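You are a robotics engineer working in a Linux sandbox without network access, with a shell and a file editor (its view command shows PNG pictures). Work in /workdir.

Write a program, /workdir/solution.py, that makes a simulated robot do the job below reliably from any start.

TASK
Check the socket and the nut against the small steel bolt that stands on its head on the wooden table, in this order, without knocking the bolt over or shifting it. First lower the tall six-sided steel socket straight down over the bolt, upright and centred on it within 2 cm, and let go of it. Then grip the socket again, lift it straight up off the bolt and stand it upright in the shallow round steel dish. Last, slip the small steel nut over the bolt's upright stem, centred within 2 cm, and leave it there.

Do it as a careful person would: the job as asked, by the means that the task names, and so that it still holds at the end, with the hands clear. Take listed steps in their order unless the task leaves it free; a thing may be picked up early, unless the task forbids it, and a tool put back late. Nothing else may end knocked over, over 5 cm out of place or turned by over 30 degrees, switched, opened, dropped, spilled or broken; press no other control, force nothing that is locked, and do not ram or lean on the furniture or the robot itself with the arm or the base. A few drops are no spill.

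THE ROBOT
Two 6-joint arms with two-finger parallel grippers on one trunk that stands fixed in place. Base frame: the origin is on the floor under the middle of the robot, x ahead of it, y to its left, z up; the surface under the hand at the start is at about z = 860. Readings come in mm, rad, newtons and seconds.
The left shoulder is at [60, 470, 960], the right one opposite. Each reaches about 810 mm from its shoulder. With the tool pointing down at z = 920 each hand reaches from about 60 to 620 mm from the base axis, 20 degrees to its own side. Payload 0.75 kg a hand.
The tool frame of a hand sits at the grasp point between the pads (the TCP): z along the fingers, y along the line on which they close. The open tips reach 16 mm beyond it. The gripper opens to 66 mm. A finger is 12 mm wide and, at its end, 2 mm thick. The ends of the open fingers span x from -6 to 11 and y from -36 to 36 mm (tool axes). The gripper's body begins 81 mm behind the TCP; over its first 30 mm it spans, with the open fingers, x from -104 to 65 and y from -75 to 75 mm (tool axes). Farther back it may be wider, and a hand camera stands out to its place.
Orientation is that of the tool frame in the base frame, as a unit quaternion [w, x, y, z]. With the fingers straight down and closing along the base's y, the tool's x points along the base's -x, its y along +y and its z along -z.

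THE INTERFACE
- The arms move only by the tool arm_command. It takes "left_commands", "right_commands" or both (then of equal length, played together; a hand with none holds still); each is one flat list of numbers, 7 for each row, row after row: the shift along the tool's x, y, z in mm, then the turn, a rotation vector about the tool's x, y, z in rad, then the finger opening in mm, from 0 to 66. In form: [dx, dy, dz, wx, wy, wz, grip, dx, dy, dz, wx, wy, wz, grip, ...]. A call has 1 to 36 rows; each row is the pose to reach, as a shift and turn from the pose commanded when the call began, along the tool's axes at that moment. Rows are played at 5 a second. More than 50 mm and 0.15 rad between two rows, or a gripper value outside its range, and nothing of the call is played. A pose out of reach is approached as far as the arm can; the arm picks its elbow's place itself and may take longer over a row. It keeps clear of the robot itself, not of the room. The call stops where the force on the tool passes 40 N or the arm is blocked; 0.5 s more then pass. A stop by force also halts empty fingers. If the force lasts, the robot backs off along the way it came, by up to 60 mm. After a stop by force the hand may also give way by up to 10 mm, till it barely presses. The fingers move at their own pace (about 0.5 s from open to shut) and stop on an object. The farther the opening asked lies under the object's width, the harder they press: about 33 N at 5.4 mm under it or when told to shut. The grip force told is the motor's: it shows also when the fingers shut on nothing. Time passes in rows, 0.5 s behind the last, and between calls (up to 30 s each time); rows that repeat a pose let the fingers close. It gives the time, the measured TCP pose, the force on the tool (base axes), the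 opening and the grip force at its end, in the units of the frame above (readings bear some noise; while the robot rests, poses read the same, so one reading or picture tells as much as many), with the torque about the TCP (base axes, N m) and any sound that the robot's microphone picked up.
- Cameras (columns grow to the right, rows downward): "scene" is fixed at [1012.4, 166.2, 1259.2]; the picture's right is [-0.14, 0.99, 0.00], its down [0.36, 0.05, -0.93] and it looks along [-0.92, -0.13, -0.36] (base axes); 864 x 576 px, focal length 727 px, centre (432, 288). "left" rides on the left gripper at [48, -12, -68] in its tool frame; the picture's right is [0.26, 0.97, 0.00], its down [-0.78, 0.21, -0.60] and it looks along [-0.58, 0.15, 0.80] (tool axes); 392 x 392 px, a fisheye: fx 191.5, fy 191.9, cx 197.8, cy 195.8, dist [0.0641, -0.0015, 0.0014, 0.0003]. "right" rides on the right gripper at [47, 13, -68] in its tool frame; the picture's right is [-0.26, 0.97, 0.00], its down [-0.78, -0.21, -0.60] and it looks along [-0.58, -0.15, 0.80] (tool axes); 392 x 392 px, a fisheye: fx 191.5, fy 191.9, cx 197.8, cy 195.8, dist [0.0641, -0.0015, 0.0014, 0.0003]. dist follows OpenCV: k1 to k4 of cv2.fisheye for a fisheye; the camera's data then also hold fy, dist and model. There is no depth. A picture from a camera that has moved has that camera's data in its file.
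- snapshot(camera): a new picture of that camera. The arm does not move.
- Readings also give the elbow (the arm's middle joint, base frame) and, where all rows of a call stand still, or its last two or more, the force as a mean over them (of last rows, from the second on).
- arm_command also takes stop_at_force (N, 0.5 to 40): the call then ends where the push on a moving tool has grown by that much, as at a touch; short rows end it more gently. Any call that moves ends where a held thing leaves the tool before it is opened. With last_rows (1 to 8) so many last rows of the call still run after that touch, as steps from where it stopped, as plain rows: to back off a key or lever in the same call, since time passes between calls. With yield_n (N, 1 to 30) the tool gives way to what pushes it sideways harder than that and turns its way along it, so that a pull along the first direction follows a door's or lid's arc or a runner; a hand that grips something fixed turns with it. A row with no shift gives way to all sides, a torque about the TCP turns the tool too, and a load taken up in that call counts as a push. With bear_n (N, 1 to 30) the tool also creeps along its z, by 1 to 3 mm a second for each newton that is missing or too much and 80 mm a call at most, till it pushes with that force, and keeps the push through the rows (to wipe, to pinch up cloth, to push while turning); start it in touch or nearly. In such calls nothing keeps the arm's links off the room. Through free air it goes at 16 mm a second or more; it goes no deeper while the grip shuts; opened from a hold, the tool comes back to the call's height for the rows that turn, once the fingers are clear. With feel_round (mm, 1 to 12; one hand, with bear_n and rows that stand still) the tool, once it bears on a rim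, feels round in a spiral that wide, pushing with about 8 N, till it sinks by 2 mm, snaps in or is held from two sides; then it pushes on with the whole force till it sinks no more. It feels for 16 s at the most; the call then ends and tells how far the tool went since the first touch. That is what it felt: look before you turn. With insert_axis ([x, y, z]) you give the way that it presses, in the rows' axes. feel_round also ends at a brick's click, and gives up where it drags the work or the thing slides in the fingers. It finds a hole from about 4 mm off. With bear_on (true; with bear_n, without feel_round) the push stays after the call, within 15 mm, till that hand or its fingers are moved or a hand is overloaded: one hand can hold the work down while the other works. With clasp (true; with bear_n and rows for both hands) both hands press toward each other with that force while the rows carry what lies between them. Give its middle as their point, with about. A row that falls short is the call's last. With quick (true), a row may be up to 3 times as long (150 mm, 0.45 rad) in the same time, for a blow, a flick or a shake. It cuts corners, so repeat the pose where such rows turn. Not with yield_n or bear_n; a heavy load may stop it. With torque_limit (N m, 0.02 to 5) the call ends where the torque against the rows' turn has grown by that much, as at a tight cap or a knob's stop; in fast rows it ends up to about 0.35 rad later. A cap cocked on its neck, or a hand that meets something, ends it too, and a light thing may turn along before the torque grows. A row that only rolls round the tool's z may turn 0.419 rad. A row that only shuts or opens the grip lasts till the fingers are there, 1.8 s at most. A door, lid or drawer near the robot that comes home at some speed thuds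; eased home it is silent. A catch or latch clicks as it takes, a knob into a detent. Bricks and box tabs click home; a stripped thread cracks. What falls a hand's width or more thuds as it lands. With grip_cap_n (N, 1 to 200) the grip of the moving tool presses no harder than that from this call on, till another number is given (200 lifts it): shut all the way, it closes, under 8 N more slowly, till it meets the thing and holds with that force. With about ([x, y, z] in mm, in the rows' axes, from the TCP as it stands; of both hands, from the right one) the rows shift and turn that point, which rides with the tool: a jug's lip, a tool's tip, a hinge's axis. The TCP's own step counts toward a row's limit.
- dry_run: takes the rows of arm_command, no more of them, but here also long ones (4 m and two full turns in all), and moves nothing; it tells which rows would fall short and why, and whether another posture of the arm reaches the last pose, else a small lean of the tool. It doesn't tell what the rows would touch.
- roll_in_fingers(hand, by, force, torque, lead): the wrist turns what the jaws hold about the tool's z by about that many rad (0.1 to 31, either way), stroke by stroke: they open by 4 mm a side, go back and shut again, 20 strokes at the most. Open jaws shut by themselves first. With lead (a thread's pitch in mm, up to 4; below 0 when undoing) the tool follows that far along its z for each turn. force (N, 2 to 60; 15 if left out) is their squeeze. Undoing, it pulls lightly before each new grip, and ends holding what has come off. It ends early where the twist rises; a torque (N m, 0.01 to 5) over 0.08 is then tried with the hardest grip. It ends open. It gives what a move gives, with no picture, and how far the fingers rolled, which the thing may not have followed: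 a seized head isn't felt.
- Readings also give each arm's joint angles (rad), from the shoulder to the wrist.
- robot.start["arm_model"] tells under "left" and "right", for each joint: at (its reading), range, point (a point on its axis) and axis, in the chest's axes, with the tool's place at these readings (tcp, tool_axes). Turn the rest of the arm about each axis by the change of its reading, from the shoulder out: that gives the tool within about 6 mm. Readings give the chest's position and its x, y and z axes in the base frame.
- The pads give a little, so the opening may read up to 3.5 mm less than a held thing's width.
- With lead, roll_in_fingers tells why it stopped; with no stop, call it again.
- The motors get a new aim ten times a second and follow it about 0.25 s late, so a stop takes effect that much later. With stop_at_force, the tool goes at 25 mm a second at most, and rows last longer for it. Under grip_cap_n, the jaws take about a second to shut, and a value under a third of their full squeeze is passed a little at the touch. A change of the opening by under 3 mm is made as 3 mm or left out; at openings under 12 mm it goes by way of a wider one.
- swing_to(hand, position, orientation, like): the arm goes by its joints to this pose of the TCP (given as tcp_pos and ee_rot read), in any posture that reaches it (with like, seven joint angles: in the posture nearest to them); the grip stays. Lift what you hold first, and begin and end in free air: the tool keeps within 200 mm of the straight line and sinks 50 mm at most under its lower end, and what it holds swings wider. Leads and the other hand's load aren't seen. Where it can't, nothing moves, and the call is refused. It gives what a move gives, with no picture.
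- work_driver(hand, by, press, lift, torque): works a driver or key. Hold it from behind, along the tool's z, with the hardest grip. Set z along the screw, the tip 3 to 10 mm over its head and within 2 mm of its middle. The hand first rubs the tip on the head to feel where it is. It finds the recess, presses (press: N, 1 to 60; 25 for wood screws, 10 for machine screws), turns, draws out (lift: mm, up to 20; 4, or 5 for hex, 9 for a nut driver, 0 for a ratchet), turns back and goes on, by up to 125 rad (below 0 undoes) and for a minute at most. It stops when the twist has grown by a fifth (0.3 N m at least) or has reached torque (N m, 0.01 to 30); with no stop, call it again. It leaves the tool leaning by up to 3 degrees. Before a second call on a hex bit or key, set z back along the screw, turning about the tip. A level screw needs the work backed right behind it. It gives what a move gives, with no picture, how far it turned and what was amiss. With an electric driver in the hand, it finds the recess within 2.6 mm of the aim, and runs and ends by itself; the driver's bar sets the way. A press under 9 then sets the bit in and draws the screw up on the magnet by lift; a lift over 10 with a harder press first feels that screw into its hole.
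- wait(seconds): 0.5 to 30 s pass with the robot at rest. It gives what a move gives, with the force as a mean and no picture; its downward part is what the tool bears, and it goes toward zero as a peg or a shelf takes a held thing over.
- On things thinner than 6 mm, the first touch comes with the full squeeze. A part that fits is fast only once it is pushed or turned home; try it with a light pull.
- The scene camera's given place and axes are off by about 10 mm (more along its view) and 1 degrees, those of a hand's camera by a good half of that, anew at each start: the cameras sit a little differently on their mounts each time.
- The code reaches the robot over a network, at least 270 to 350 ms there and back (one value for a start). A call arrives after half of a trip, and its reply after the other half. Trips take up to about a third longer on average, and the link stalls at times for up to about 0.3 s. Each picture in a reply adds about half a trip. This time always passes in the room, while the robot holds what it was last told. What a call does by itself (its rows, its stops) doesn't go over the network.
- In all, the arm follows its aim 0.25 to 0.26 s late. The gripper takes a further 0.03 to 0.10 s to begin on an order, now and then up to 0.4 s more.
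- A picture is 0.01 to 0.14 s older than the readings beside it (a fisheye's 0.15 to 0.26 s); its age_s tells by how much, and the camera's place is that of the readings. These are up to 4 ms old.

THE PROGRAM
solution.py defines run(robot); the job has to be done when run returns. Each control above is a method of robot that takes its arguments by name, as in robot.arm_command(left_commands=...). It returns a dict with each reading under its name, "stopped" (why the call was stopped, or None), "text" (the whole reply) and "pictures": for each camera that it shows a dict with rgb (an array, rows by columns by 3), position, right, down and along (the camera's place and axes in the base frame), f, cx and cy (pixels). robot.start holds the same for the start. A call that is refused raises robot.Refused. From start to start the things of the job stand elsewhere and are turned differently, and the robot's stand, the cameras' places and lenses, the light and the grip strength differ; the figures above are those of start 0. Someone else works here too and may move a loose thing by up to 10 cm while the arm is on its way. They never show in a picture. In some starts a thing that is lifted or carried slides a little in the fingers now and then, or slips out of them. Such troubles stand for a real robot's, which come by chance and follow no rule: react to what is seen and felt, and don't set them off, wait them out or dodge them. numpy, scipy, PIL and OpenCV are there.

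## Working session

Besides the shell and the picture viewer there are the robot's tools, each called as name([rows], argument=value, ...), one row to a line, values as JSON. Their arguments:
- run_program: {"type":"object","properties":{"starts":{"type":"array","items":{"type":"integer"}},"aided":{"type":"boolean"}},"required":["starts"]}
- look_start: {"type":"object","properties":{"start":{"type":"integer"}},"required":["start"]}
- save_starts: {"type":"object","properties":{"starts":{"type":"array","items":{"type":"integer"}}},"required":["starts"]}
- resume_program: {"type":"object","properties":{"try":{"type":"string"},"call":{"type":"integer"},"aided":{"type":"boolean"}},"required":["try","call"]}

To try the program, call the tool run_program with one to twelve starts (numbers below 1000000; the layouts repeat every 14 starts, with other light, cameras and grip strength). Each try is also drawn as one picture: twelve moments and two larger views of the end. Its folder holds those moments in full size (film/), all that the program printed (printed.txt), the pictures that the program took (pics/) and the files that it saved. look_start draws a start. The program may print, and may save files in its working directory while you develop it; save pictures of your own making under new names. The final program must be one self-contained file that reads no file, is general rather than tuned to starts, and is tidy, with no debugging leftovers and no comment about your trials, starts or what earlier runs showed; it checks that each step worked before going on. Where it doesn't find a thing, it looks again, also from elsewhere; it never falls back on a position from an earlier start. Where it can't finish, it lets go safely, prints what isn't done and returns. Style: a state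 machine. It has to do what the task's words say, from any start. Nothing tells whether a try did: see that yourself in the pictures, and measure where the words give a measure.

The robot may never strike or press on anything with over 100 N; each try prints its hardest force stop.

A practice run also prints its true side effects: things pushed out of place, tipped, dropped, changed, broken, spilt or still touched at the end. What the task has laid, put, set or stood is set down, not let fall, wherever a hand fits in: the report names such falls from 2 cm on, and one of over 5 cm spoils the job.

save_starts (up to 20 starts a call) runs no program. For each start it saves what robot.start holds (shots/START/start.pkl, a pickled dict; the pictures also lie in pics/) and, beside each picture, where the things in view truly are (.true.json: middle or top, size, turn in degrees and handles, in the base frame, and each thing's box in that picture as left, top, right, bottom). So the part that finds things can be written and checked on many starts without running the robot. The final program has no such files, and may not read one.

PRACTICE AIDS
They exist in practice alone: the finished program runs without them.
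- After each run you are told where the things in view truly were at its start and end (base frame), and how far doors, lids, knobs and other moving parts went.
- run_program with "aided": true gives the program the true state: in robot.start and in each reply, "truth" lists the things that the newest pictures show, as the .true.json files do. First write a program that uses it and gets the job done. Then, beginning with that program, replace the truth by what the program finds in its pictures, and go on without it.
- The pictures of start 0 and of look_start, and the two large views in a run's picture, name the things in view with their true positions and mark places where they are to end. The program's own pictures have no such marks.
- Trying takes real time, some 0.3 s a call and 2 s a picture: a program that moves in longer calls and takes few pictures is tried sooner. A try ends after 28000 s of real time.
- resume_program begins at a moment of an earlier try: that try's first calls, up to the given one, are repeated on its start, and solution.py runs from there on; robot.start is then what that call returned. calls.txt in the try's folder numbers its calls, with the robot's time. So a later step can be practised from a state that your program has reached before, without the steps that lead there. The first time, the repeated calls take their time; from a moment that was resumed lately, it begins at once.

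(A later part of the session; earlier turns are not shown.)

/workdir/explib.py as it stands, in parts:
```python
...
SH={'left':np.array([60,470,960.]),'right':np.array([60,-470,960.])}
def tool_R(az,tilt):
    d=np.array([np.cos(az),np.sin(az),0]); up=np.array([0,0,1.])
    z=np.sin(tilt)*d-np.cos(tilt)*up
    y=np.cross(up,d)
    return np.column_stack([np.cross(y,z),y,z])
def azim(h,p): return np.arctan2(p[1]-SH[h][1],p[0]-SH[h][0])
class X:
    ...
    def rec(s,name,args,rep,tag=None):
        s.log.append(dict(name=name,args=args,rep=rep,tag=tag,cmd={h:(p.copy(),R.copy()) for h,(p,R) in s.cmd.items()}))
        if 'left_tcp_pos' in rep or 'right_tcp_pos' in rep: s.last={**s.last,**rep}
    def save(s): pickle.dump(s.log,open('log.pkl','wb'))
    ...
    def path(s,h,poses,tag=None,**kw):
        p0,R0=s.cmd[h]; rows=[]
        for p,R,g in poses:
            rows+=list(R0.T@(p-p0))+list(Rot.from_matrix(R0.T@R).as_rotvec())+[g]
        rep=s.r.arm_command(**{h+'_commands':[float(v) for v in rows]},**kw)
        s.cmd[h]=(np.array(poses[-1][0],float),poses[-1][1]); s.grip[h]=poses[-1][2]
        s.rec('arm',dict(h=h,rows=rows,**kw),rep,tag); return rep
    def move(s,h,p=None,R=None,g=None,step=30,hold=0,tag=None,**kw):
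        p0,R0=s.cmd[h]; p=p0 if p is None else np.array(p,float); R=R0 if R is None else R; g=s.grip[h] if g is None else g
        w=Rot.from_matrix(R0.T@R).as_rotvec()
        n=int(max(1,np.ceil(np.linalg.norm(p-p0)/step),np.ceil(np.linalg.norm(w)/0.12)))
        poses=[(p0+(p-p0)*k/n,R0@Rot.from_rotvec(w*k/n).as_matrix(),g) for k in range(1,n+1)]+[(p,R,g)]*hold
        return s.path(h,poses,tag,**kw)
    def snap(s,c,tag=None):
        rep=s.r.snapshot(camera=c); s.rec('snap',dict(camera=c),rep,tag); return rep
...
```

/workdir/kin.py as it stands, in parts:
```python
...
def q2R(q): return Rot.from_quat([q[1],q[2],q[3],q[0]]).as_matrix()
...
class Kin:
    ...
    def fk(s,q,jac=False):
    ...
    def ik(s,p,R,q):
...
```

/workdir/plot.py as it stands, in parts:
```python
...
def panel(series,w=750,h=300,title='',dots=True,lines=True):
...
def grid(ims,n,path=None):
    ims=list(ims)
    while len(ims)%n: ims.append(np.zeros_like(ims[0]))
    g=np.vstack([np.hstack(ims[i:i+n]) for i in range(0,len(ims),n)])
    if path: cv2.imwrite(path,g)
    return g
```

View /workdir/pics/a.png

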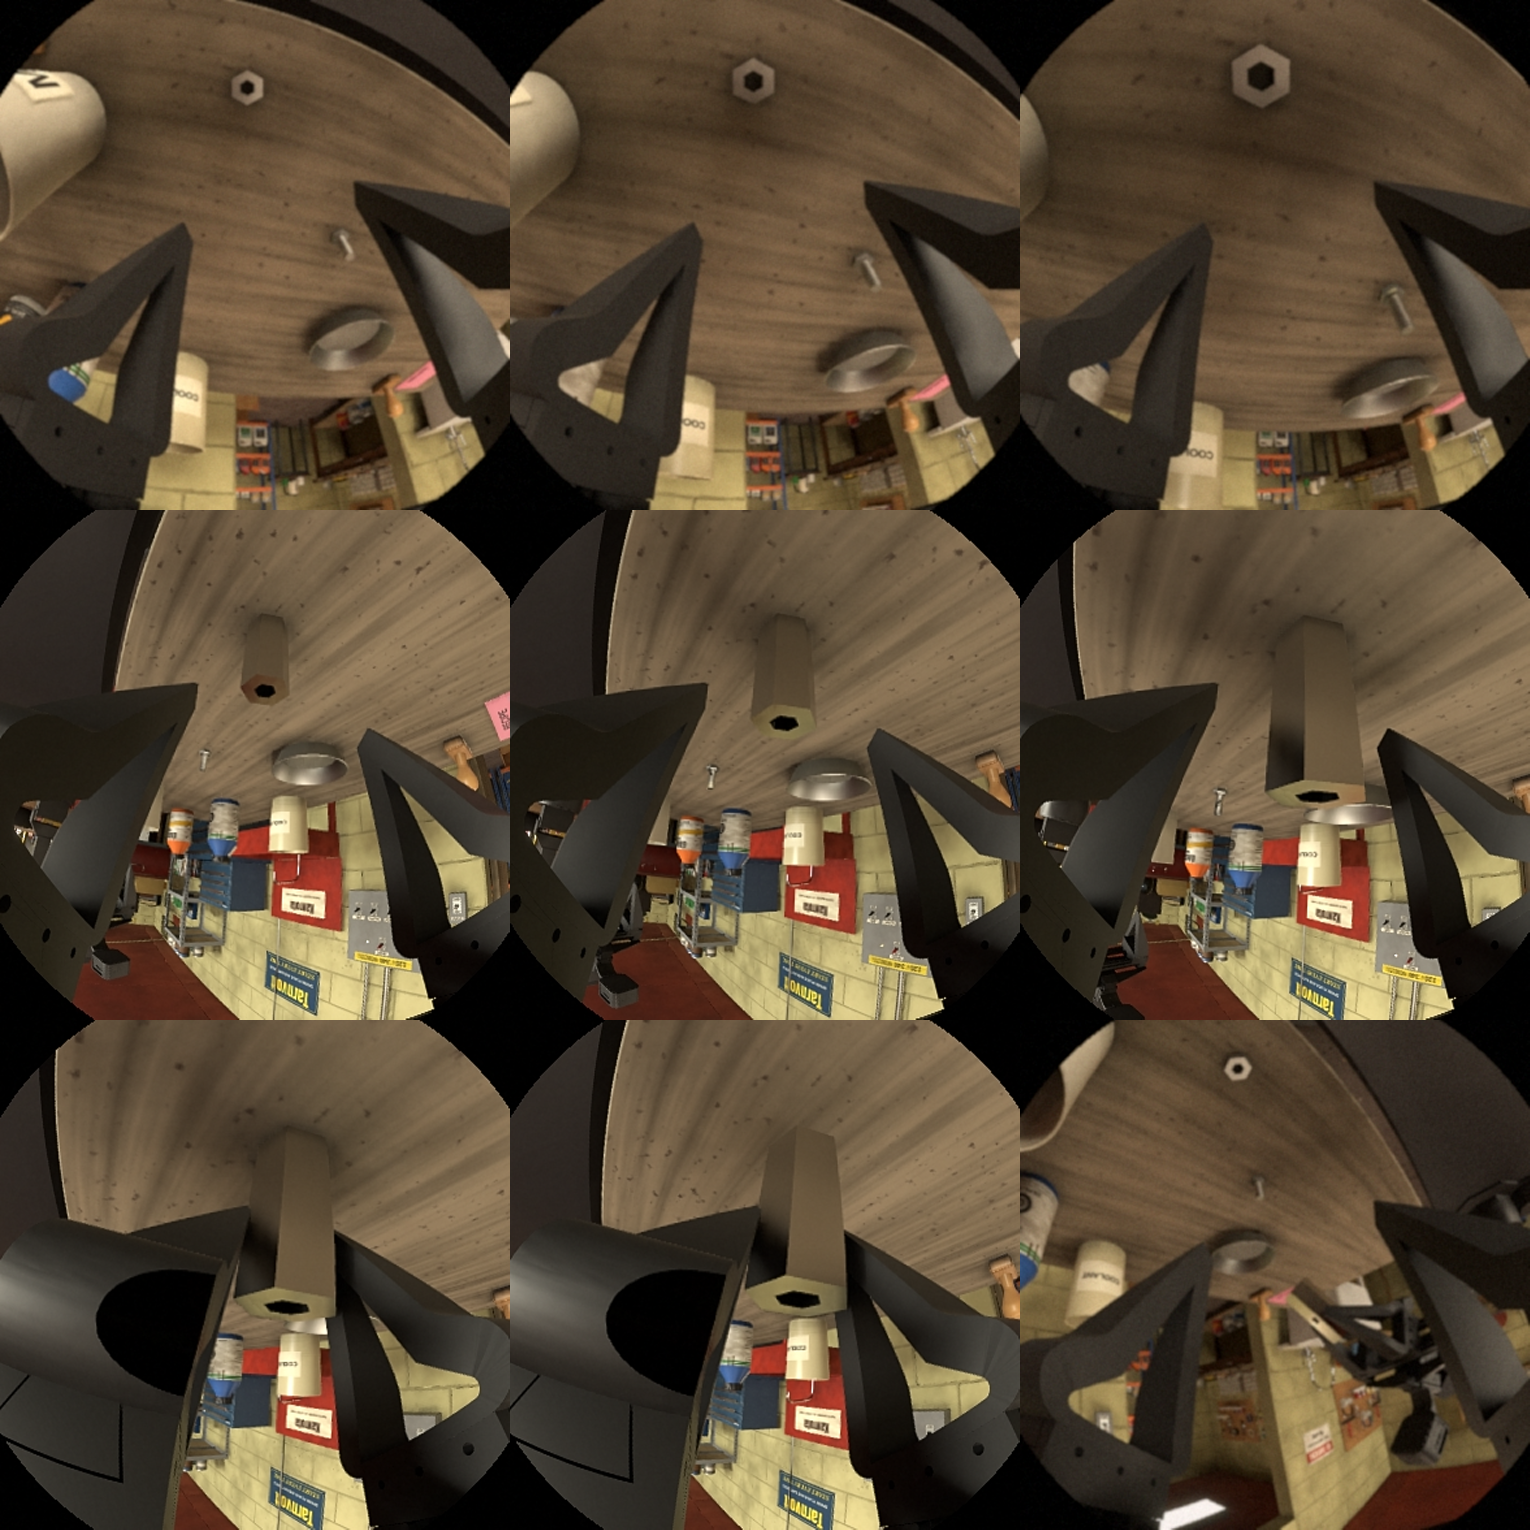

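```bash
cd /workdir; python3 -c "
import cv2,glob,pickle,numpy as np
from plot import grid
from kin import *
d='runs/004_start0/pics/'
a=cv2.imread(d+'027_scene.png')[230:450,460:680]; b=cv2.imread(d+'036_scene.png')[100:320,280:500]; c=cv2.imread(d+'039_scene.png')[80:300,280:500]
e=cv2.imread(d+'011_right.png')[25:95,150:220]
grid([cv2.resize(i,(600,600),interpolation=cv2.INTER_CUBIC) for i in (a,b,c,e)],2,'pics/a.png')
for L in pickle.load(open('runs/004_start0/log.pkl','rb'))[-16:]:
    r=L['rep']
    if 'left_tcp_pos' in r:
        print(L['name'],r['left_tcp_pos'],L['cmd']['left'][0],np.degrees(np.arccos(-q2R(r['left_ee_rot'])[2,2])).round(1),r['left_finger_gap'],r['left_force'],r['stopped'],r['left_joint angles'])
"
```

```text
wait [302.5, 215.0, 909.6] [301. 215. 905.] 30.7 66.0 [1.7, 0.5, 6.9] None [0.675, -0.126, 0.0, 2.356, 0.534, 0.489, -0.918]
arm [302.0, 214.2, 909.6] [301. 215. 905.] 30.9 27.1 [2.0, 0.7, 5.5] None [0.675, -0.126, 0.0, 2.356, 0.543, 0.487, -0.922]
arm [298.6, 218.5, 953.2] [301. 215. 965.] 29.0 26.7 [-0.1, 0.1, -11.7] None [0.675, -0.22, 0.0, 2.269, 0.386, 0.681, -0.744]
wait [299.0, 218.2, 954.8] [301. 215. 965.] 29.1 26.7 [0.5, -0.3, -11.1] None [0.675, -0.222, 0.0, 2.264, 0.384, 0.686, -0.744]
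arm [327.9, 84.0, 1049.3] [ 330.   80. 1050.] 30.0 26.7 [-8.2, 12.5, -9.0] None [0.911, 0.051, 0.0, 1.635, 0.154, 0.953, -0.318]
arm [330.7, 39.6, 1046.7] [ 330.    0. 1060.] 62.4 26.7 [10.6, -10.0, -1.5] None [0.984, -0.007, 0.0, 1.995, 0.757, 0.093, -0.827]
wait [330.4, 39.9, 1046.3] [ 330.    0. 1060.] 62.4 26.7 [9.8, -8.6, -1.3] None [0.984, -0.009, 0.0, 1.997, 0.756, 0.093, -0.824]
arm [352.9, 48.1, 1057.8] [ 480.  130. 1130.] 65.6 26.7 [3.2, -4.2, -2.0] None [0.955, -0.009, 0.0, 1.993, 1.045, 0.026, -1.162]
wait [353.1, 48.3, 1058.1] [ 480.  130. 1130.] 65.8 26.7 [3.2, -4.7, -1.8] None [0.955, -0.009, 0.0, 1.993, 1.052, 0.024, -1.166]
```

View /workdir/pics/a.png

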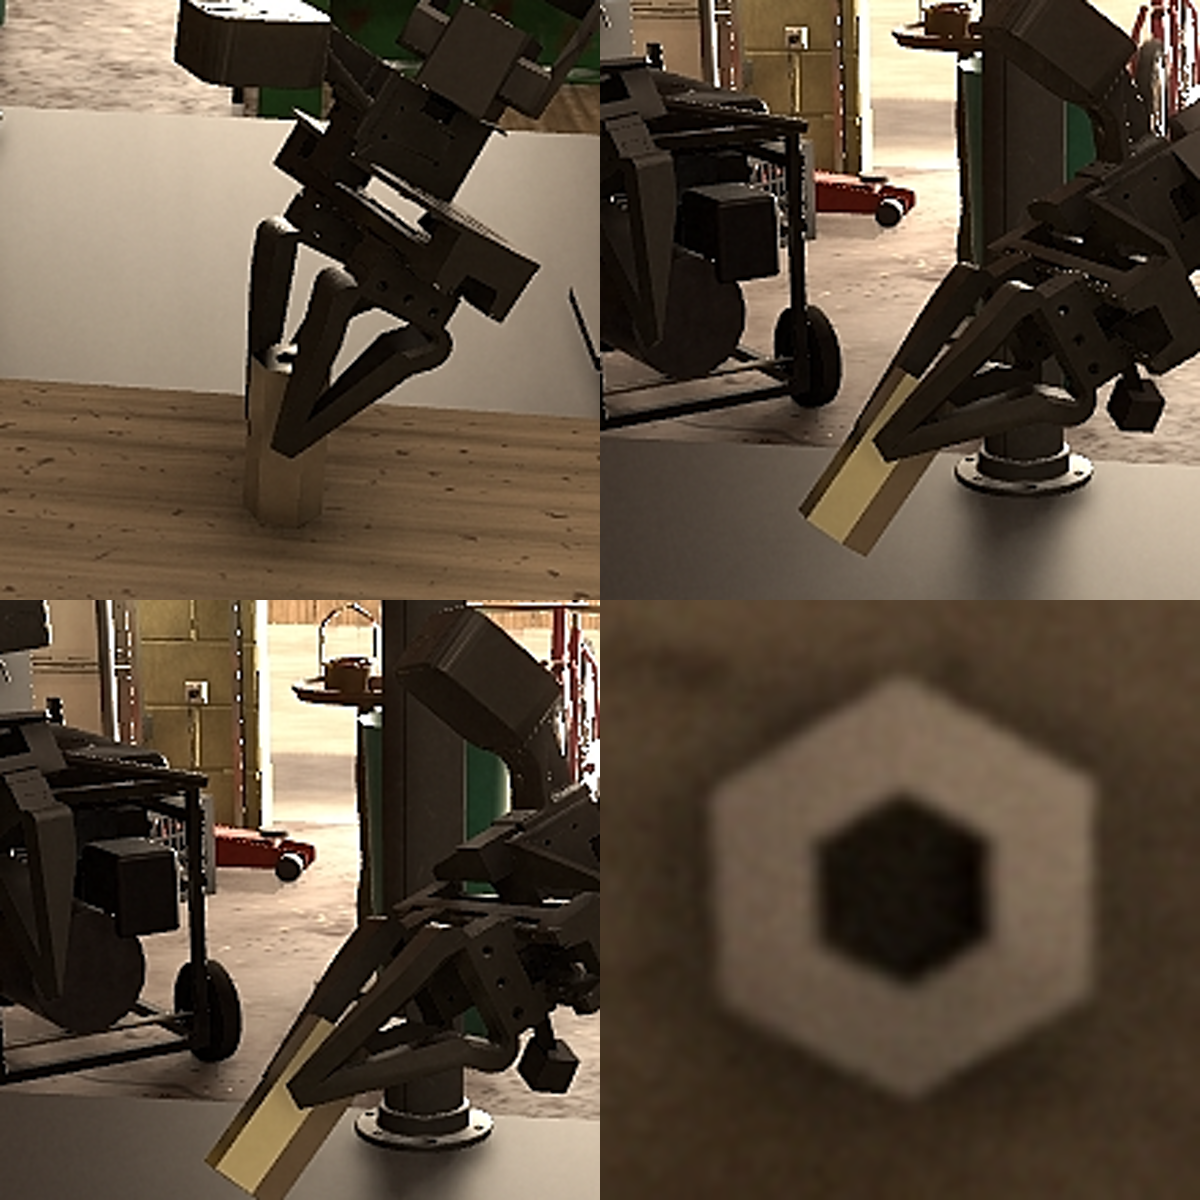

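```bash
cd /workdir
cat > exp5.py <<'E'
def run(robot):
    x=X(robot); h='left'; K=Kin(robot.start,h); rng=np.random.default_rng(1)
    def w(t,tag=None):
        rep=robot.wait(seconds=t); x.rec('wait',{},rep,tag)
    def go(qs): 
        x.path(h,[(*K.fk(q),66.) for q in qs]); x.log[-1]['qs']=np.array(qs)
    try:
        p=np.array([380,20,960.]); R=tool_R(azim(h,p),np.radians(25))
        x.move(h,p,R); w(10)
        q0=K.ik(p,R,np.array(x.last[h+'_joint angles'])[J]); q=q0.copy()
        for j in (0,2):
            q[j]+=0.010; go([q])
            for k in range(24):
                q[j]+=0.0004; go([q])
            q=q0.copy(); go([q]); w(5)
        for j in range(6):
            for a in (0.05,-0.05):
                q=q0.copy(); q[j]+=a; go([q]); w(0.5); w(0.5); w(2); w(4)
            go([q0]); w(4)
    finally: x.save()
E
cat explib.py kin.py exp5.py > solution.py
```

```text
(no output)
```

run_program(starts=[0])

```text
start 0: the program crashed; ended at 94 s after 62 calls; force stops 0; side effects: none; picture: runs/005_start0/film.png
truly, at the start (base frame, mm): deep plug socket middle [301.0, 215.0, 892.0], turned -7.0 degrees; bolt middle [346.0, -11.0, 876.0], turned -15.0 degrees; parts dish middle [477.0, 74.0, 873.0], turned -150.0 degrees; nut middle [255.0, -118.0, 865.0], turned -74.0 degrees; mixing cup middle [300.0, -250.0, 911.0], turned -90.0 degrees; two-cycle oil bottle cap middle [500.0, -250.0, 1004.0], turned -90.0 degrees; two-cycle oil bottle middle [500.0, -250.0, 935.0], turned -90.0 degrees; shop rag middle [302.0, -322.0, 865.0], its own corners [[343.0, -308.0, 861.0], [337.0, -305.0, 862.0], [327.0, -303.0, 861.0], [333.0, -273.0, 865.0]], 33% lying open; stir stick middle [240.0, -380.0, 863.0], turned -90.0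 degrees; rubber stamp middle [620.0, 250.0, 899.0], turned -180.0 degrees; coolant overflow tank middle [610.0, -130.0, 920.0], turned -90.0 degrees; service card middle [600.0, 350.0, 861.0], turned -180.0 degrees; mixing fuel bottle cap middle [450.0, -460.0, 1004.0], turned -90.0 degrees
truly, at the end (base frame, mm): deep plug socket middle [301.0, 215.0, 892.0], turned -7.0 degrees; bolt middle [346.0, -11.0, 876.0], turned -15.0 degrees; parts dish middle [477.0, 74.0, 873.0], turned -150.0 degrees; nut middle [255.0, -118.0, 865.0], turned -74.0 degrees; mixing cup middle [300.0, -250.0, 911.0], turned -90.0 degrees; coolant overflow tank middle [610.0, -130.0, 920.0], turned -90.0 degrees; two-cycle oil bottle middle [500.0, -250.0, 935.0], turned -90.0 degrees; two-cycle oil bottle cap middle [500.0, -250.0, 1004.0], turned -90.0 degrees; shop rag middle [302.0, -322.0, 865.0], its own corners [[343.0, -308.0, 861.0], [337.0, -305.0, 862.0], [327.0, -303.0, 861.0], [333.0, -273.0, 865.0]], 33% lying open; rubber stamp middle [620.0, 250.0, 899.0], turned -180.0 degrees; stir stick middle [240.0, -380.0, 863.0], turned -90.0 degrees; mixing fuel bottle cap middle [450.0, -460.0, 1004.0], turned -90.0 degrees; service card middle [600.0, 350.0, 861.0], turned -180.0 degrees
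Traceback (most recent call last):
  File "solution.py", line 87, in run
    q=q0.copy(); q[j]+=a; go([q]); w(0.5); w(0.5); w(2); w(4)
                          ~~^^^^^
  File "solution.py", line 75, in go
    x.path(h,[(*K.fk(q),66.) for q in qs]); x.log[-1]['qs']=np.array(qs)
    ~~~~~~^^^^^^^^^^^^^^^^^^^^^^^^^^^^^^^^
  File "solution.py", line 28, in path
    rep=s.r.arm_command(**{h+'_commands':[float(v) for v in rows]},**kw)
Refused: row 1 steps farther than a row can; nothing moved
```

```bash
cd /workdir; cat > an2.py <<'E'
import pickle,sys
from kin import *; from plot import *
def fuse(K,r,h):
    qr=np.array(r[h+'_joint angles'])[J]; p=np.array(r[h+'_tcp_pos']); R=q2R(r[h+'_ee_rot'])
    pf,Rf,Jc=K.fk(qr,True); e=np.r_[p-pf,Rot.from_matrix(R@Rf.T).as_rotvec()]
    W=np.r_[[1/0.1]*3,[1/0.0008]*3]
    return qr+np.linalg.lstsq(np.vstack([Jc*W[:,None],np.eye(6)/0.0006]),np.r_[e*W,np.zeros(6)],rcond=None)[0],qr
def load(d,h):
    log=pickle.load(open(d+'/log.pkl','rb')); K=Kin(log[0]['rep'],h); rows=[]
    for L in log:
        r=L['rep']
        if h+'_tcp_pos' not in r: continue
        qm,qr=fuse(K,r,h); rows.append(np.r_[r['time_s'],qr,qm,K.ik(*L['cmd'][h],qr)])
    return np.array(rows)
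if __name__=='__main__':
    A=load(sys.argv[1],sys.argv[2]); t0,t1=map(float,sys.argv[3:5]); A=A[(A[:,0]>t0)&(A[:,0]<t1)]
    if len(sys.argv)>5: grid([panel([(A[:,0],(A[:,7+j]-A[:,13+j])*1000),(A[:,0],(A[:,13+j]-A[0,13+j])*100)],title=f'j{j} meas-cmd(blue) cmd/10(green) mrad') for j in range(6)],2,'pics/a.png')
    else: grid([panel([(A[:,0],(A[:,k+j]-A[0,13+j])*1000) for k in (1,7,13)],title=f'j{j} read(blue) fused(green) cmd(red) mrad') for j in range(6)],2,'pics/a.png')
E
d=$(ls -d runs/* | tail -1); python3 an2.py $d left 10 90; cp pics/a.png pics/b.png; python3 an2.py $d left 90 900 e
```

```text
/workdir/plot.py:10: RuntimeWarning: divide by zero encountered in log10
  st=10**np.floor(np.log10((b-a)/4)); st*= 1 if (b-a)/st<10 else 2 if (b-a)/st<20 else 5
/workdir/plot.py:10: RuntimeWarning: invalid value encountered in scalar divide
  st=10**np.floor(np.log10((b-a)/4)); st*= 1 if (b-a)/st<10 else 2 if (b-a)/st<20 else 5
/workdir/plot.py:11: RuntimeWarning: divide by zero encountered in scalar divide
  return np.arange(np.ceil(a/st)*st,b,st)
/workdir/plot.py:11: RuntimeWarning: invalid value encountered in scalar multiply
  return np.arange(np.ceil(a/st)*st,b,st)
Traceback (most recent call last):
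  File "/workdir/an2.py", line 17, in <module>
    if len(sys.argv)>5: grid([panel([(A[:,0],(A[:,7+j]-A[:,13+j])*1000),(A[:,0],(A[:,13+j]-A[0,13+j])*100)],title=f'j{j} meas-cmd(blue) cmd/10(green) mrad') for j in range(6)],2,'pics/a.png')
                              ~~~~~^^^^^^^^^^^^^^^^^^^^^^^^^^^^^^^^^^^^^^^^^^^^^^^^^^^^^^^^^^^^^^^^^^^^^^^^^^^^^^^^^^^^^^^^^^^^^^^^^^^^^^^^^^^^^^^^^^^^^^^^^
  File "/workdir/plot.py", line 12, in panel
    for t in ticks(x0,x1):
             ~~~~~^^^^^^^
  File "/workdir/plot.py", line 11, in ticks
    return np.arange(np.ceil(a/st)*st,b,st)
           ~~~~~~~~~^^^^^^^^^^^^^^^^^^^^^^^
ValueError: arange: cannot compute length
```

View /workdir/pics/b.png

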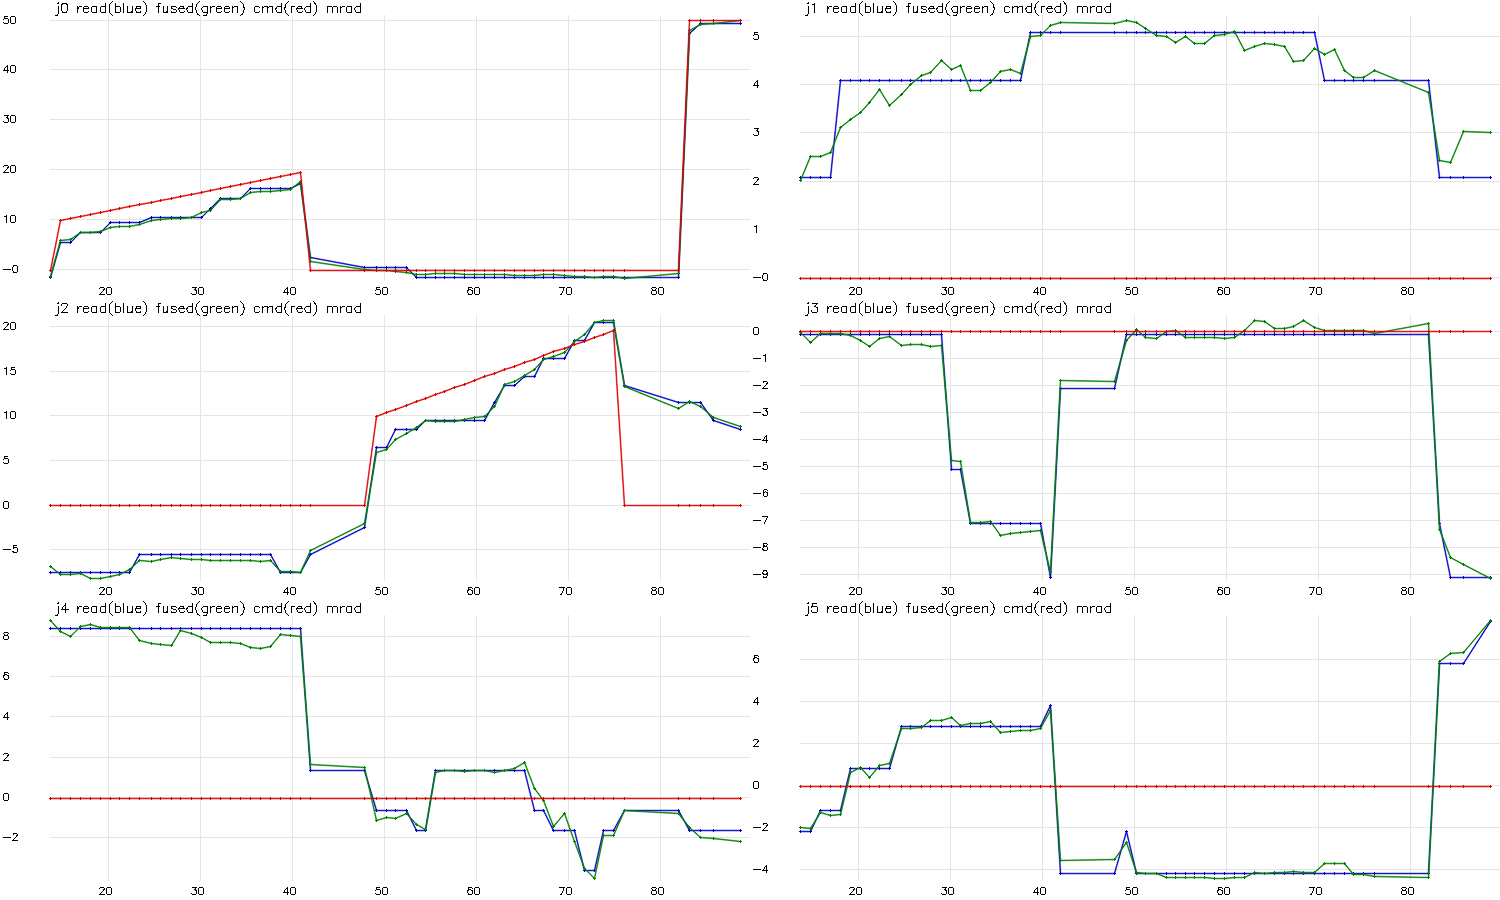

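View /workdir/pics/a.png

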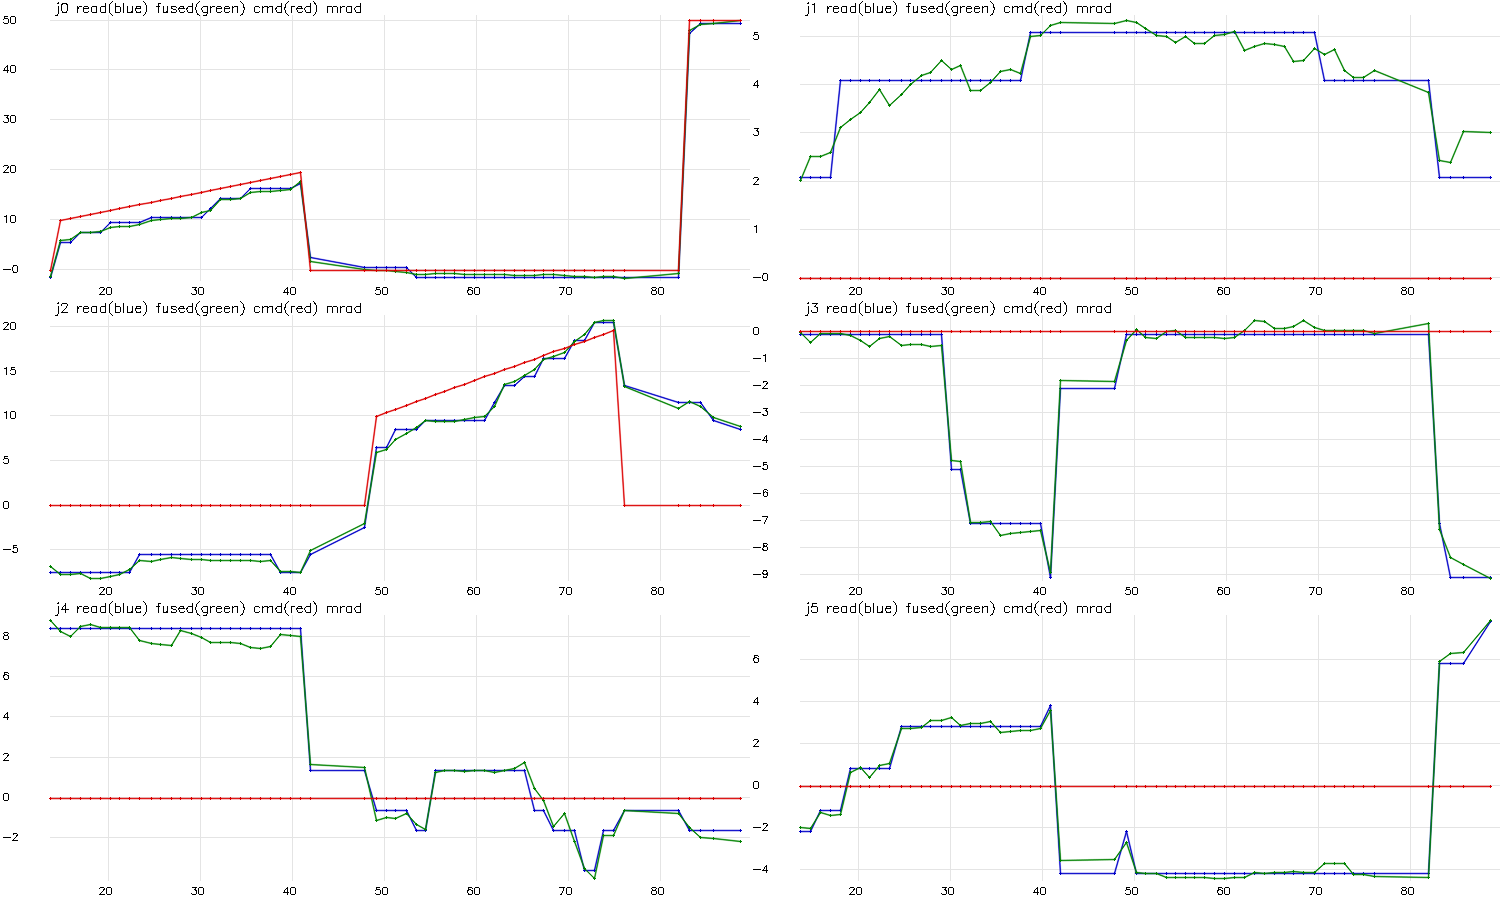

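```bash
cd /workdir; cat > an3.py <<'E'
from an2 import *
d,h=sys.argv[1:3]; t0,t1=map(float,sys.argv[3:5])
log=pickle.load(open(d+'/log.pkl','rb')); K=Kin(log[0]['rep'],h); rows=[]
for L in log:
    r=L['rep']
    if h+'_tcp_pos' not in r or not t0<r['time_s']<t1: continue
    qm,qr=fuse(K,r,h); Jc=K.fk(qm,True)[2].copy(); Jc[:3]/=1000
    tau=Jc.T@np.r_[r[h+'_force'],r[h+'_moment']]
    rows.append(np.r_[r['time_s'],(K.ik(*L['cmd'][h],qr)-qm)*1000,-tau])
A=np.array(rows)
ims=[]
for j in range(6):
    k=np.polyfit(A[:,1+j],A[:,7+j],1)
    ims+=[panel([(A[:,0],A[:,1+j]),(A[:,0],(A[:,7+j]-k[1])/k[0])],title=f'j{j} cmd-q (blue), torque/kp (green) kp={k[0]*1000:.1f} t0={k[1]:.2f}')]
grid(ims,2,'pics/a.png')
E
python3 an3.py runs/003_start0 left 3 900
```

```text
(no output)
```

View /workdir/pics/a.png

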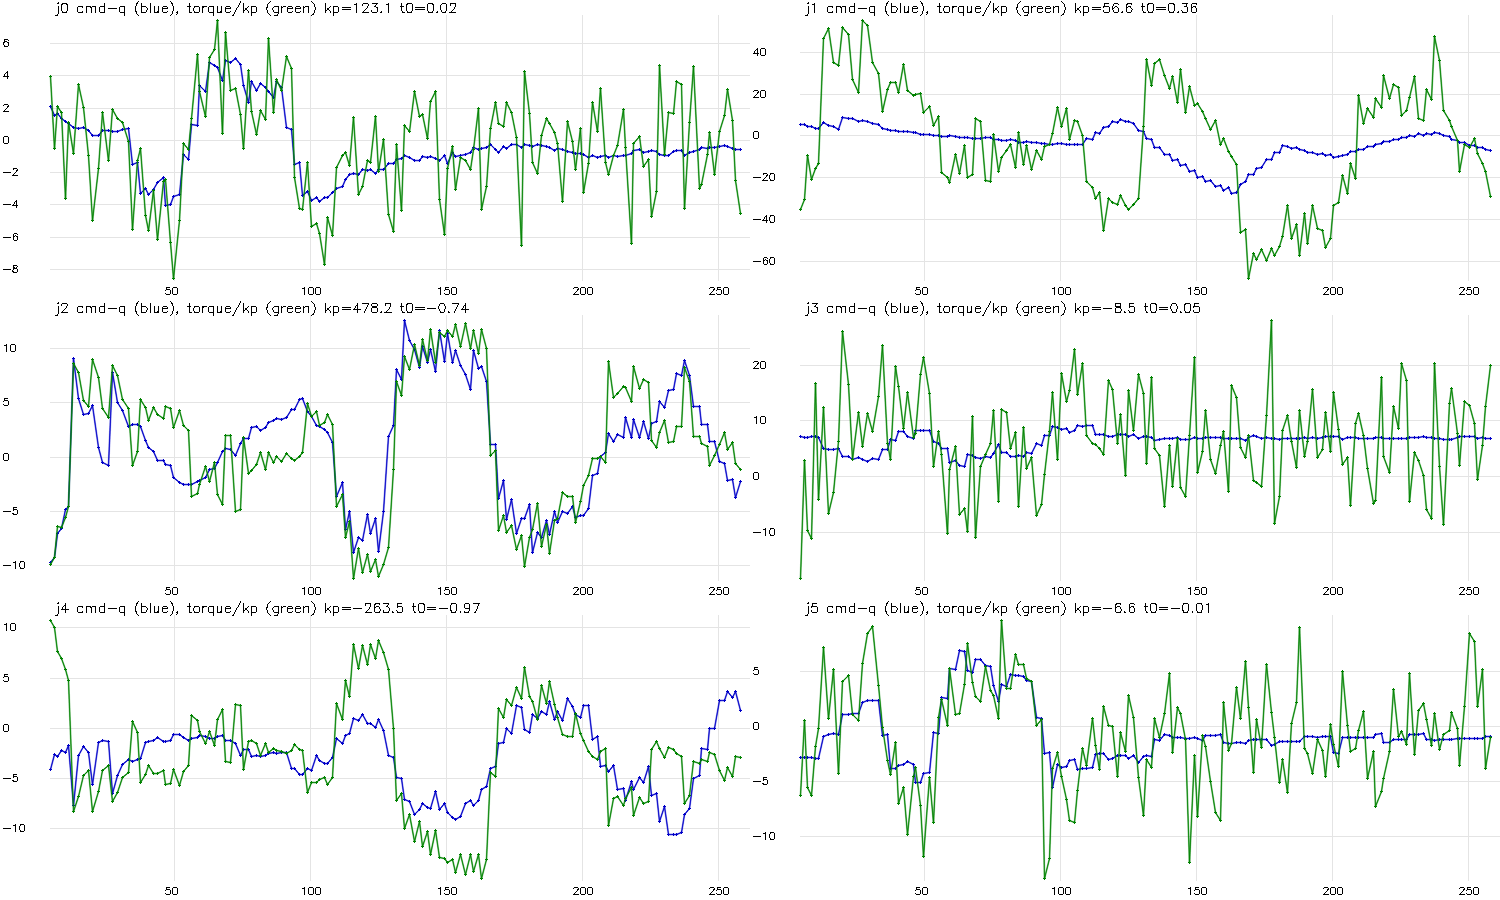

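```bash
cd /workdir
python3 -c "
import pickle
for L in pickle.load(open('runs/004_start0/log.pkl','rb'))[-16:]:
    t=L['rep']['truth']; print(type(t),end=' '); t=t['things'] if isinstance(t,dict) else t
    print(L['name'],[(a['centre'],a['tilt']) for a in t if 'socket' in a['name']],len(t))
"
```

```text
<class 'list'> wait [([301.0, 215.0, 892.0], 0)] 15
<class 'list'> snap [([301.0, 215.0, 892.0], 0)] 15
<class 'list'> arm [([299.0, 214.0, 893.0], 3)] 15
<class 'list'> snap [([299.0, 214.0, 893.0], 3)] 13
<class 'list'> snap [([299.0, 214.0, 893.0], 3)] 13
<class 'list'> arm [([297.0, 219.0, 935.0], 3)] 13
<class 'list'> wait [([297.0, 218.0, 936.0], 4)] 13
<class 'list'> snap [([298.0, 218.0, 936.0], 4)] 13
<class 'list'> arm [([327.0, 81.0, 1029.0], 7)] 13
<class 'list'> arm [([327.0, 25.0, 1029.0], 39)] 12
<class 'list'> wait [([327.0, 25.0, 1028.0], 39)] 12
<class 'list'> snap [([327.0, 25.0, 1028.0], 39)] 12
<class 'list'> snap [([327.0, 25.0, 1028.0], 39)] 12
<class 'list'> arm [([352.0, 35.0, 1039.0], 42)] 13
<class 'list'> wait [([352.0, 35.0, 1039.0], 42)] 13
<class 'list'> snap [([352.0, 35.0, 1039.0], 42)] 13
```

```bash
cd /workdir; cat > exp6.py <<'E'
def run(robot):
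    x=X(robot); rng=np.random.default_rng(1)
    def w(t,tag=None):
        rep=robot.wait(seconds=t); x.rec('wait',{},rep,tag)
    try:
        T={t['name']:t for t in robot.start['truth']}
        P={k:np.array(T[n]['centre']) for k,n in dict(n='nut',s='deep plug socket',b='bolt',d='parts dish').items()}
        x.move('right',[200,-330,1130],tool_R(0.8,0.2))
        for h,keys in (('left','sbdn'),('right','nb')):
            for k in keys:
                for z,dt,da in ((1060,0,0),(1000,0.15,0.3),(965,0.1,-0.3),(965,0,0.0)):
                    if h=='right' and z<1000: z=985
                    p=P[k].copy(); p[2]=z
                    r=np.linalg.norm((p-SH[h])[:2]); tilt=np.clip((r-500)/250,0.1,0.75)+dt
                    R=tool_R(azim(h,p)+da,tilt); p[:2]-=R[:2,2]*40
                    x.move(h,p,R); w(2); x.snap(h,k); w(0.5)
                x.move(h,x.cmd[h][0]+[0,0,80])
            if h=='left': x.move('left',[200,330,1130],tool_R(-0.8,0.2))
    finally: x.save()
E
cat explib.py kin.py exp6.py > solution.py
```

```text
(no output)
```

run_program(starts=[0,2,7], aided=true)

```text
start 0: the program ran to its end; ended at 175 s after 104 calls; force stops 0; side effects: none; picture: runs/006_start0/film.png
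truly, at the start (base frame, mm): deep plug socket middle [301.0, 215.0, 892.0], turned -7.0 degrees; bolt middle [346.0, -11.0, 876.0], turned -15.0 degrees; parts dish middle [477.0, 74.0, 873.0], turned -150.0 degrees; nut middle [255.0, -118.0, 865.0], turned -74.0 degrees; mixing cup middle [300.0, -250.0, 911.0], turned -90.0 degrees; two-cycle oil bottle cap middle [500.0, -250.0, 1004.0], turned -90.0 degrees; two-cycle oil bottle middle [500.0, -250.0, 935.0], turned -90.0 degrees; shop rag middle [302.0, -322.0, 865.0], its own corners [[343.0, -308.0, 861.0], [337.0, -305.0, 862.0], [327.0, -303.0, 861.0], [333.0, -273.0, 865.0]], 33% lying open; stir stick middle [240.0, -380.0, 863.0], turned -90.0 degrees; rubber stamp middle [620.0, 250.0, 899.0], turned -180.0 degrees; coolant overflow tank middle [610.0, -130.0, 920.0], turned -90.0 degrees; service card middle [600.0, 350.0, 861.0], turned -180.0 degrees; mixing fuel bottle cap middle [450.0, -460.0, 1004.0], turned -90.0 degrees
truly, at the end (base frame, mm): deep plug socket middle [301.0, 215.0, 892.0], turned -7.0 degrees; bolt middle [346.0, -11.0, 876.0], turned -15.0 degrees; parts dish middle [477.0, 74.0, 873.0], turned -150.0 degrees; nut middle [255.0, -118.0, 865.0], turned -74.0 degrees; mixing cup middle [300.0, -250.0, 911.0], turned -90.0 degrees; two-cycle oil bottle cap middle [500.0, -250.0, 1004.0], turned -90.0 degrees; two-cycle oil bottle middle [500.0, -250.0, 935.0], turned -90.0 degrees; coolant overflow tank middle [610.0, -130.0, 920.0], turned -90.0 degrees; shop rag middle [302.0, -322.0, 865.0], its own corners [[343.0, -308.0, 861.0], [337.0, -305.0, 862.0], [327.0, -303.0, 861.0], [333.0, -273.0, 865.0]], 33% lying open; coolant bottle cap middle [560.0, -360.0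, 1004.0], turned -90.0 degrees; rubber stamp middle [620.0, 250.0, 899.0], turned -180.0 degrees; stir stick middle [240.0, -380.0, 863.0], turned -90.0 degrees; coolant bottle middle [560.0, -360.0, 935.0], turned -90.0 degrees

start 2: the program ran to its end; ended at 168 s after 104 calls; force stops 0; side effects: none; picture: runs/006_start2/film.png
truly, at the start (base frame, mm): deep plug socket middle [240.0, 59.0, 892.0], turned -17.0 degrees; bolt middle [358.0, 15.0, 876.0], turned -158.0 degrees; parts dish middle [454.0, -20.0, 873.0], turned 99.0 degrees; nut middle [341.0, -211.0, 865.0], turned -177.0 degrees; two-cycle oil bottle cap middle [500.0, -300.0, 1004.0], turned -90.0 degrees; mixing cup middle [300.0, -300.0, 911.0], turned -90.0 degrees; two-cycle oil bottle middle [500.0, -300.0, 935.0], turned -90.0 degrees; shop rag middle [302.0, -372.0, 865.0], its own corners [[342.0, -358.0, 861.0], [337.0, -355.0, 862.0], [327.0, -353.0, 861.0], [333.0, -323.0, 865.0]], 33% lying open; coolant bottle cap middle [560.0, -410.0, 1004.0], turned -90.0 degrees; coolant overflow tank middle [610.0, -180.0, 920.0], turned -90.0 degrees; mixing fuel bottle cap middle [450.0, -510.0, 1004.0], turned -90.0 degrees; coolant bottle middle [560.0, -410.0, 935.0], turned -90.0 degrees; stir stick middle [240.0, -430.0, 863.0], turned -90.0 degrees; mixing fuel bottle middle [450.0, -510.0, 935.0], turned -90.0 degrees; rubber stamp middle [620.0, 200.0, 899.0], turned 180.0 degrees; service card middle [600.0, 300.0, 861.0], turned 180.0 degrees
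truly, at the end (base frame, mm): deep plug socket middle [240.0, 59.0, 892.0], turned -17.0 degrees; bolt middle [358.0, 15.0, 876.0], turned -158.0 degrees; parts dish middle [454.0, -20.0, 873.0], turned 99.0 degrees; nut middle [341.0, -211.0, 865.0], turned -177.0 degrees; two-cycle oil bottle cap middle [500.0, -300.0, 1004.0], turned -90.0 degrees; mixing cup middle [300.0, -300.0, 911.0], turned -90.0 degrees; coolant overflow tank middle [610.0, -180.0, 920.0], turned -90.0 degrees; two-cycle oil bottle middle [500.0, -300.0, 935.0], turned -90.0 degrees; rubber stamp middle [620.0, 200.0, 899.0], turned 180.0 degrees; shop rag middle [302.0, -372.0, 865.0], its own corners [[342.0, -358.0, 861.0], [337.0, -355.0, 862.0], [327.0, -353.0, 861.0], [333.0, -323.0, 865.0]], 33% lying open; service card middle [600.0, 300.0, 861.0], turned 180.0 degrees

start 7: the program ran to its end; ended at 165 s after 104 calls; force stops 0; side effects: none; picture: runs/006_start7/film.png
truly, at the start (base frame, mm): deep plug socket middle [292.0, 103.0, 892.0], turned -79.0 degrees; bolt middle [425.0, -17.0, 876.0], turned -44.0 degrees; parts dish middle [574.0, 65.0, 873.0], turned 115.0 degrees; nut middle [321.0, -88.0, 865.0], turned -28.0 degrees; mixing cup middle [300.0, -250.0, 911.0], turned -90.0 degrees; two-cycle oil bottle cap middle [500.0, -250.0, 1004.0], turned -90.0 degrees; shop rag middle [302.0, -322.0, 865.0], its own corners [[343.0, -308.0, 861.0], [337.0, -305.0, 862.0], [327.0, -303.0, 861.0], [333.0, -273.0, 865.0]], 33% lying open; two-cycle oil bottle middle [500.0, -250.0, 935.0], turned -90.0 degrees; stir stick middle [240.0, -380.0, 863.0], turned -90.0 degrees; rubber stamp middle [620.0, 250.0, 899.0], turned 180.0 degrees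; coolant overflow tank middle [610.0, -130.0, 920.0], turned -90.0 degrees; coolant bottle cap middle [560.0, -360.0, 1004.0], turned -90.0 degrees; mixing fuel bottle cap middle [450.0, -460.0, 1004.0], turned -90.0 degrees; service card middle [600.0, 350.0, 861.0], turned 180.0 degrees; coolant bottle middle [560.0, -360.0, 935.0], turned -90.0 degrees; mixing fuel bottle middle [450.0, -460.0, 935.0], turned -90.0 degrees
truly, at the end (base frame, mm): deep plug socket middle [292.0, 103.0, 892.0], turned -79.0 degrees; bolt middle [425.0, -17.0, 876.0], turned -44.0 degrees; parts dish middle [574.0, 65.0, 873.0], turned 115.0 degrees; nut middle [321.0, -88.0, 865.0], turned -28.0 degrees; two-cycle oil bottle cap middle [500.0, -250.0, 1004.0], turned -90.0 degrees; coolant overflow tank middle [610.0, -130.0, 920.0], turned -90.0 degrees; two-cycle oil bottle middle [500.0, -250.0, 935.0], turned -90.0 degrees; mixing cup middle [300.0, -250.0, 911.0], turned -90.0 degrees; coolant bottle cap middle [560.0, -360.0, 1004.0], turned -90.0 degrees; shop rag middle [302.0, -322.0, 865.0], its own corners [[343.0, -308.0, 861.0], [337.0, -305.0, 862.0], [327.0, -303.0, 861.0], [333.0, -273.0, 865.0]], 33% lying open; rubber stamp middle [620.0, 250.0, 899.0], turned 180.0 degrees; coolant bottle middle [560.0, -360.0, 935.0], turned -90.0 degrees; mixing fuel bottle cap middle [450.0, -460.0, 1004.0], turned -90.0 degrees; stir stick middle [240.0, -380.0, 863.0], turned -90.0 degrees
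```

```bash
cd /workdir
cat > vis0.py <<'E'
import numpy as np, cv2, pickle
from scipy.spatial.transform import Rotation as Rot
from kin import *
TZ=860.
class View:
    def __init__(s,pic,hand=None):
        s.pic=pic; s.hand=hand; s.rgb=np.asarray(pic['rgb'])
        s.R0=Rot.from_matrix(np.column_stack([pic['right'],pic['down'],pic['along']])).as_matrix(); s.c0=np.array(pic['position'],float)
        s.R=s.R0.copy(); s.c=s.c0.copy(); s.f=np.array([pic['f'],pic.get('fy',pic['f'])]); s.pp=np.array([pic['cx'],pic['cy']])-0.5
        s.k=np.array(pic['dist']) if 'dist' in pic else None
        g=s.rgb.astype(np.float32).mean(2); s.g=np.log(g+8)
    def proj_cam(s,X):
        if s.k is None: return X[...,:2]/np.maximum(X[...,2:],1e-6)*s.f+s.pp
        r=np.hypot(X[...,0],X[...,1])+1e-9; th=np.arctan2(r,X[...,2]); t2=th*th; k=s.k
        d=th*(1+t2*(k[0]+t2*(k[1]+t2*(k[2]+t2*k[3]))))
        return X[...,:2]*(d/r)[...,None]*s.f+s.pp
    def proj(s,P): return s.proj_cam((P-s.c)@s.R)
    def ray_cam(s,uv):
        m=(np.asarray(uv,float)-s.pp)/s.f
        if s.k is None:
            v=np.concatenate([m,np.ones_like(m[...,:1])],-1); return v/np.linalg.norm(v,axis=-1,keepdims=True)
        d=np.linalg.norm(m,axis=-1)+1e-9; th=d.copy(); k=s.k
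        for _ in range(12):
            t2=th*th; th=d/(1+t2*(k[0]+t2*(k[1]+t2*(k[2]+t2*k[3]))))
        return np.concatenate([m*(np.sin(th)/d)[...,None],np.cos(th)[...,None]],-1)
    def ortho(s,x0,y0,n,m,res,z=TZ,img=None):
        X,Y=np.meshgrid(x0+np.arange(m)*res,y0+np.arange(n)*res)
        uv=s.proj(np.dstack([X,Y,np.full_like(X,z)])).astype(np.float32)
        return cv2.remap(s.rgb if img is None else img,uv,None,cv2.INTER_CUBIC)
def load_views(d):
    log=pickle.load(open(d+'/log.pkl','rb')); V=[]; last=log[0]['rep']
    for i,L in enumerate(log):
        r=L['rep']
        if 'left_tcp_pos' in r: last=r
        for c,p in r['pictures'].items():
            v=View(p,c); v.read=last; v.tag=L['tag']; v.truth={t['name']:t for t in r.get('truth',[])}; v.i=i; V.append(v)
    return V,log
E
python3 -c "
from vis0 import *; from plot import grid
V,log=load_views('runs/006_start0')
ims=[]
for v in [V[i] for i in (0,1,2,7,8,9,10,14,15,19,23,25)]:
    o=v.ortho(200,-200,400,400,1.0)[...,::-1].copy()
    for n in ('bolt','nut','parts dish'):
        c=V[0].truth[n]['centre']; cv2.circle(o,(int(c[0]-200),int(c[1]+200)),2,(0,255,0),-1)
    ims.append(o)
grid(ims,4,'pics/a.png')
"
```

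```text
(no output)
```

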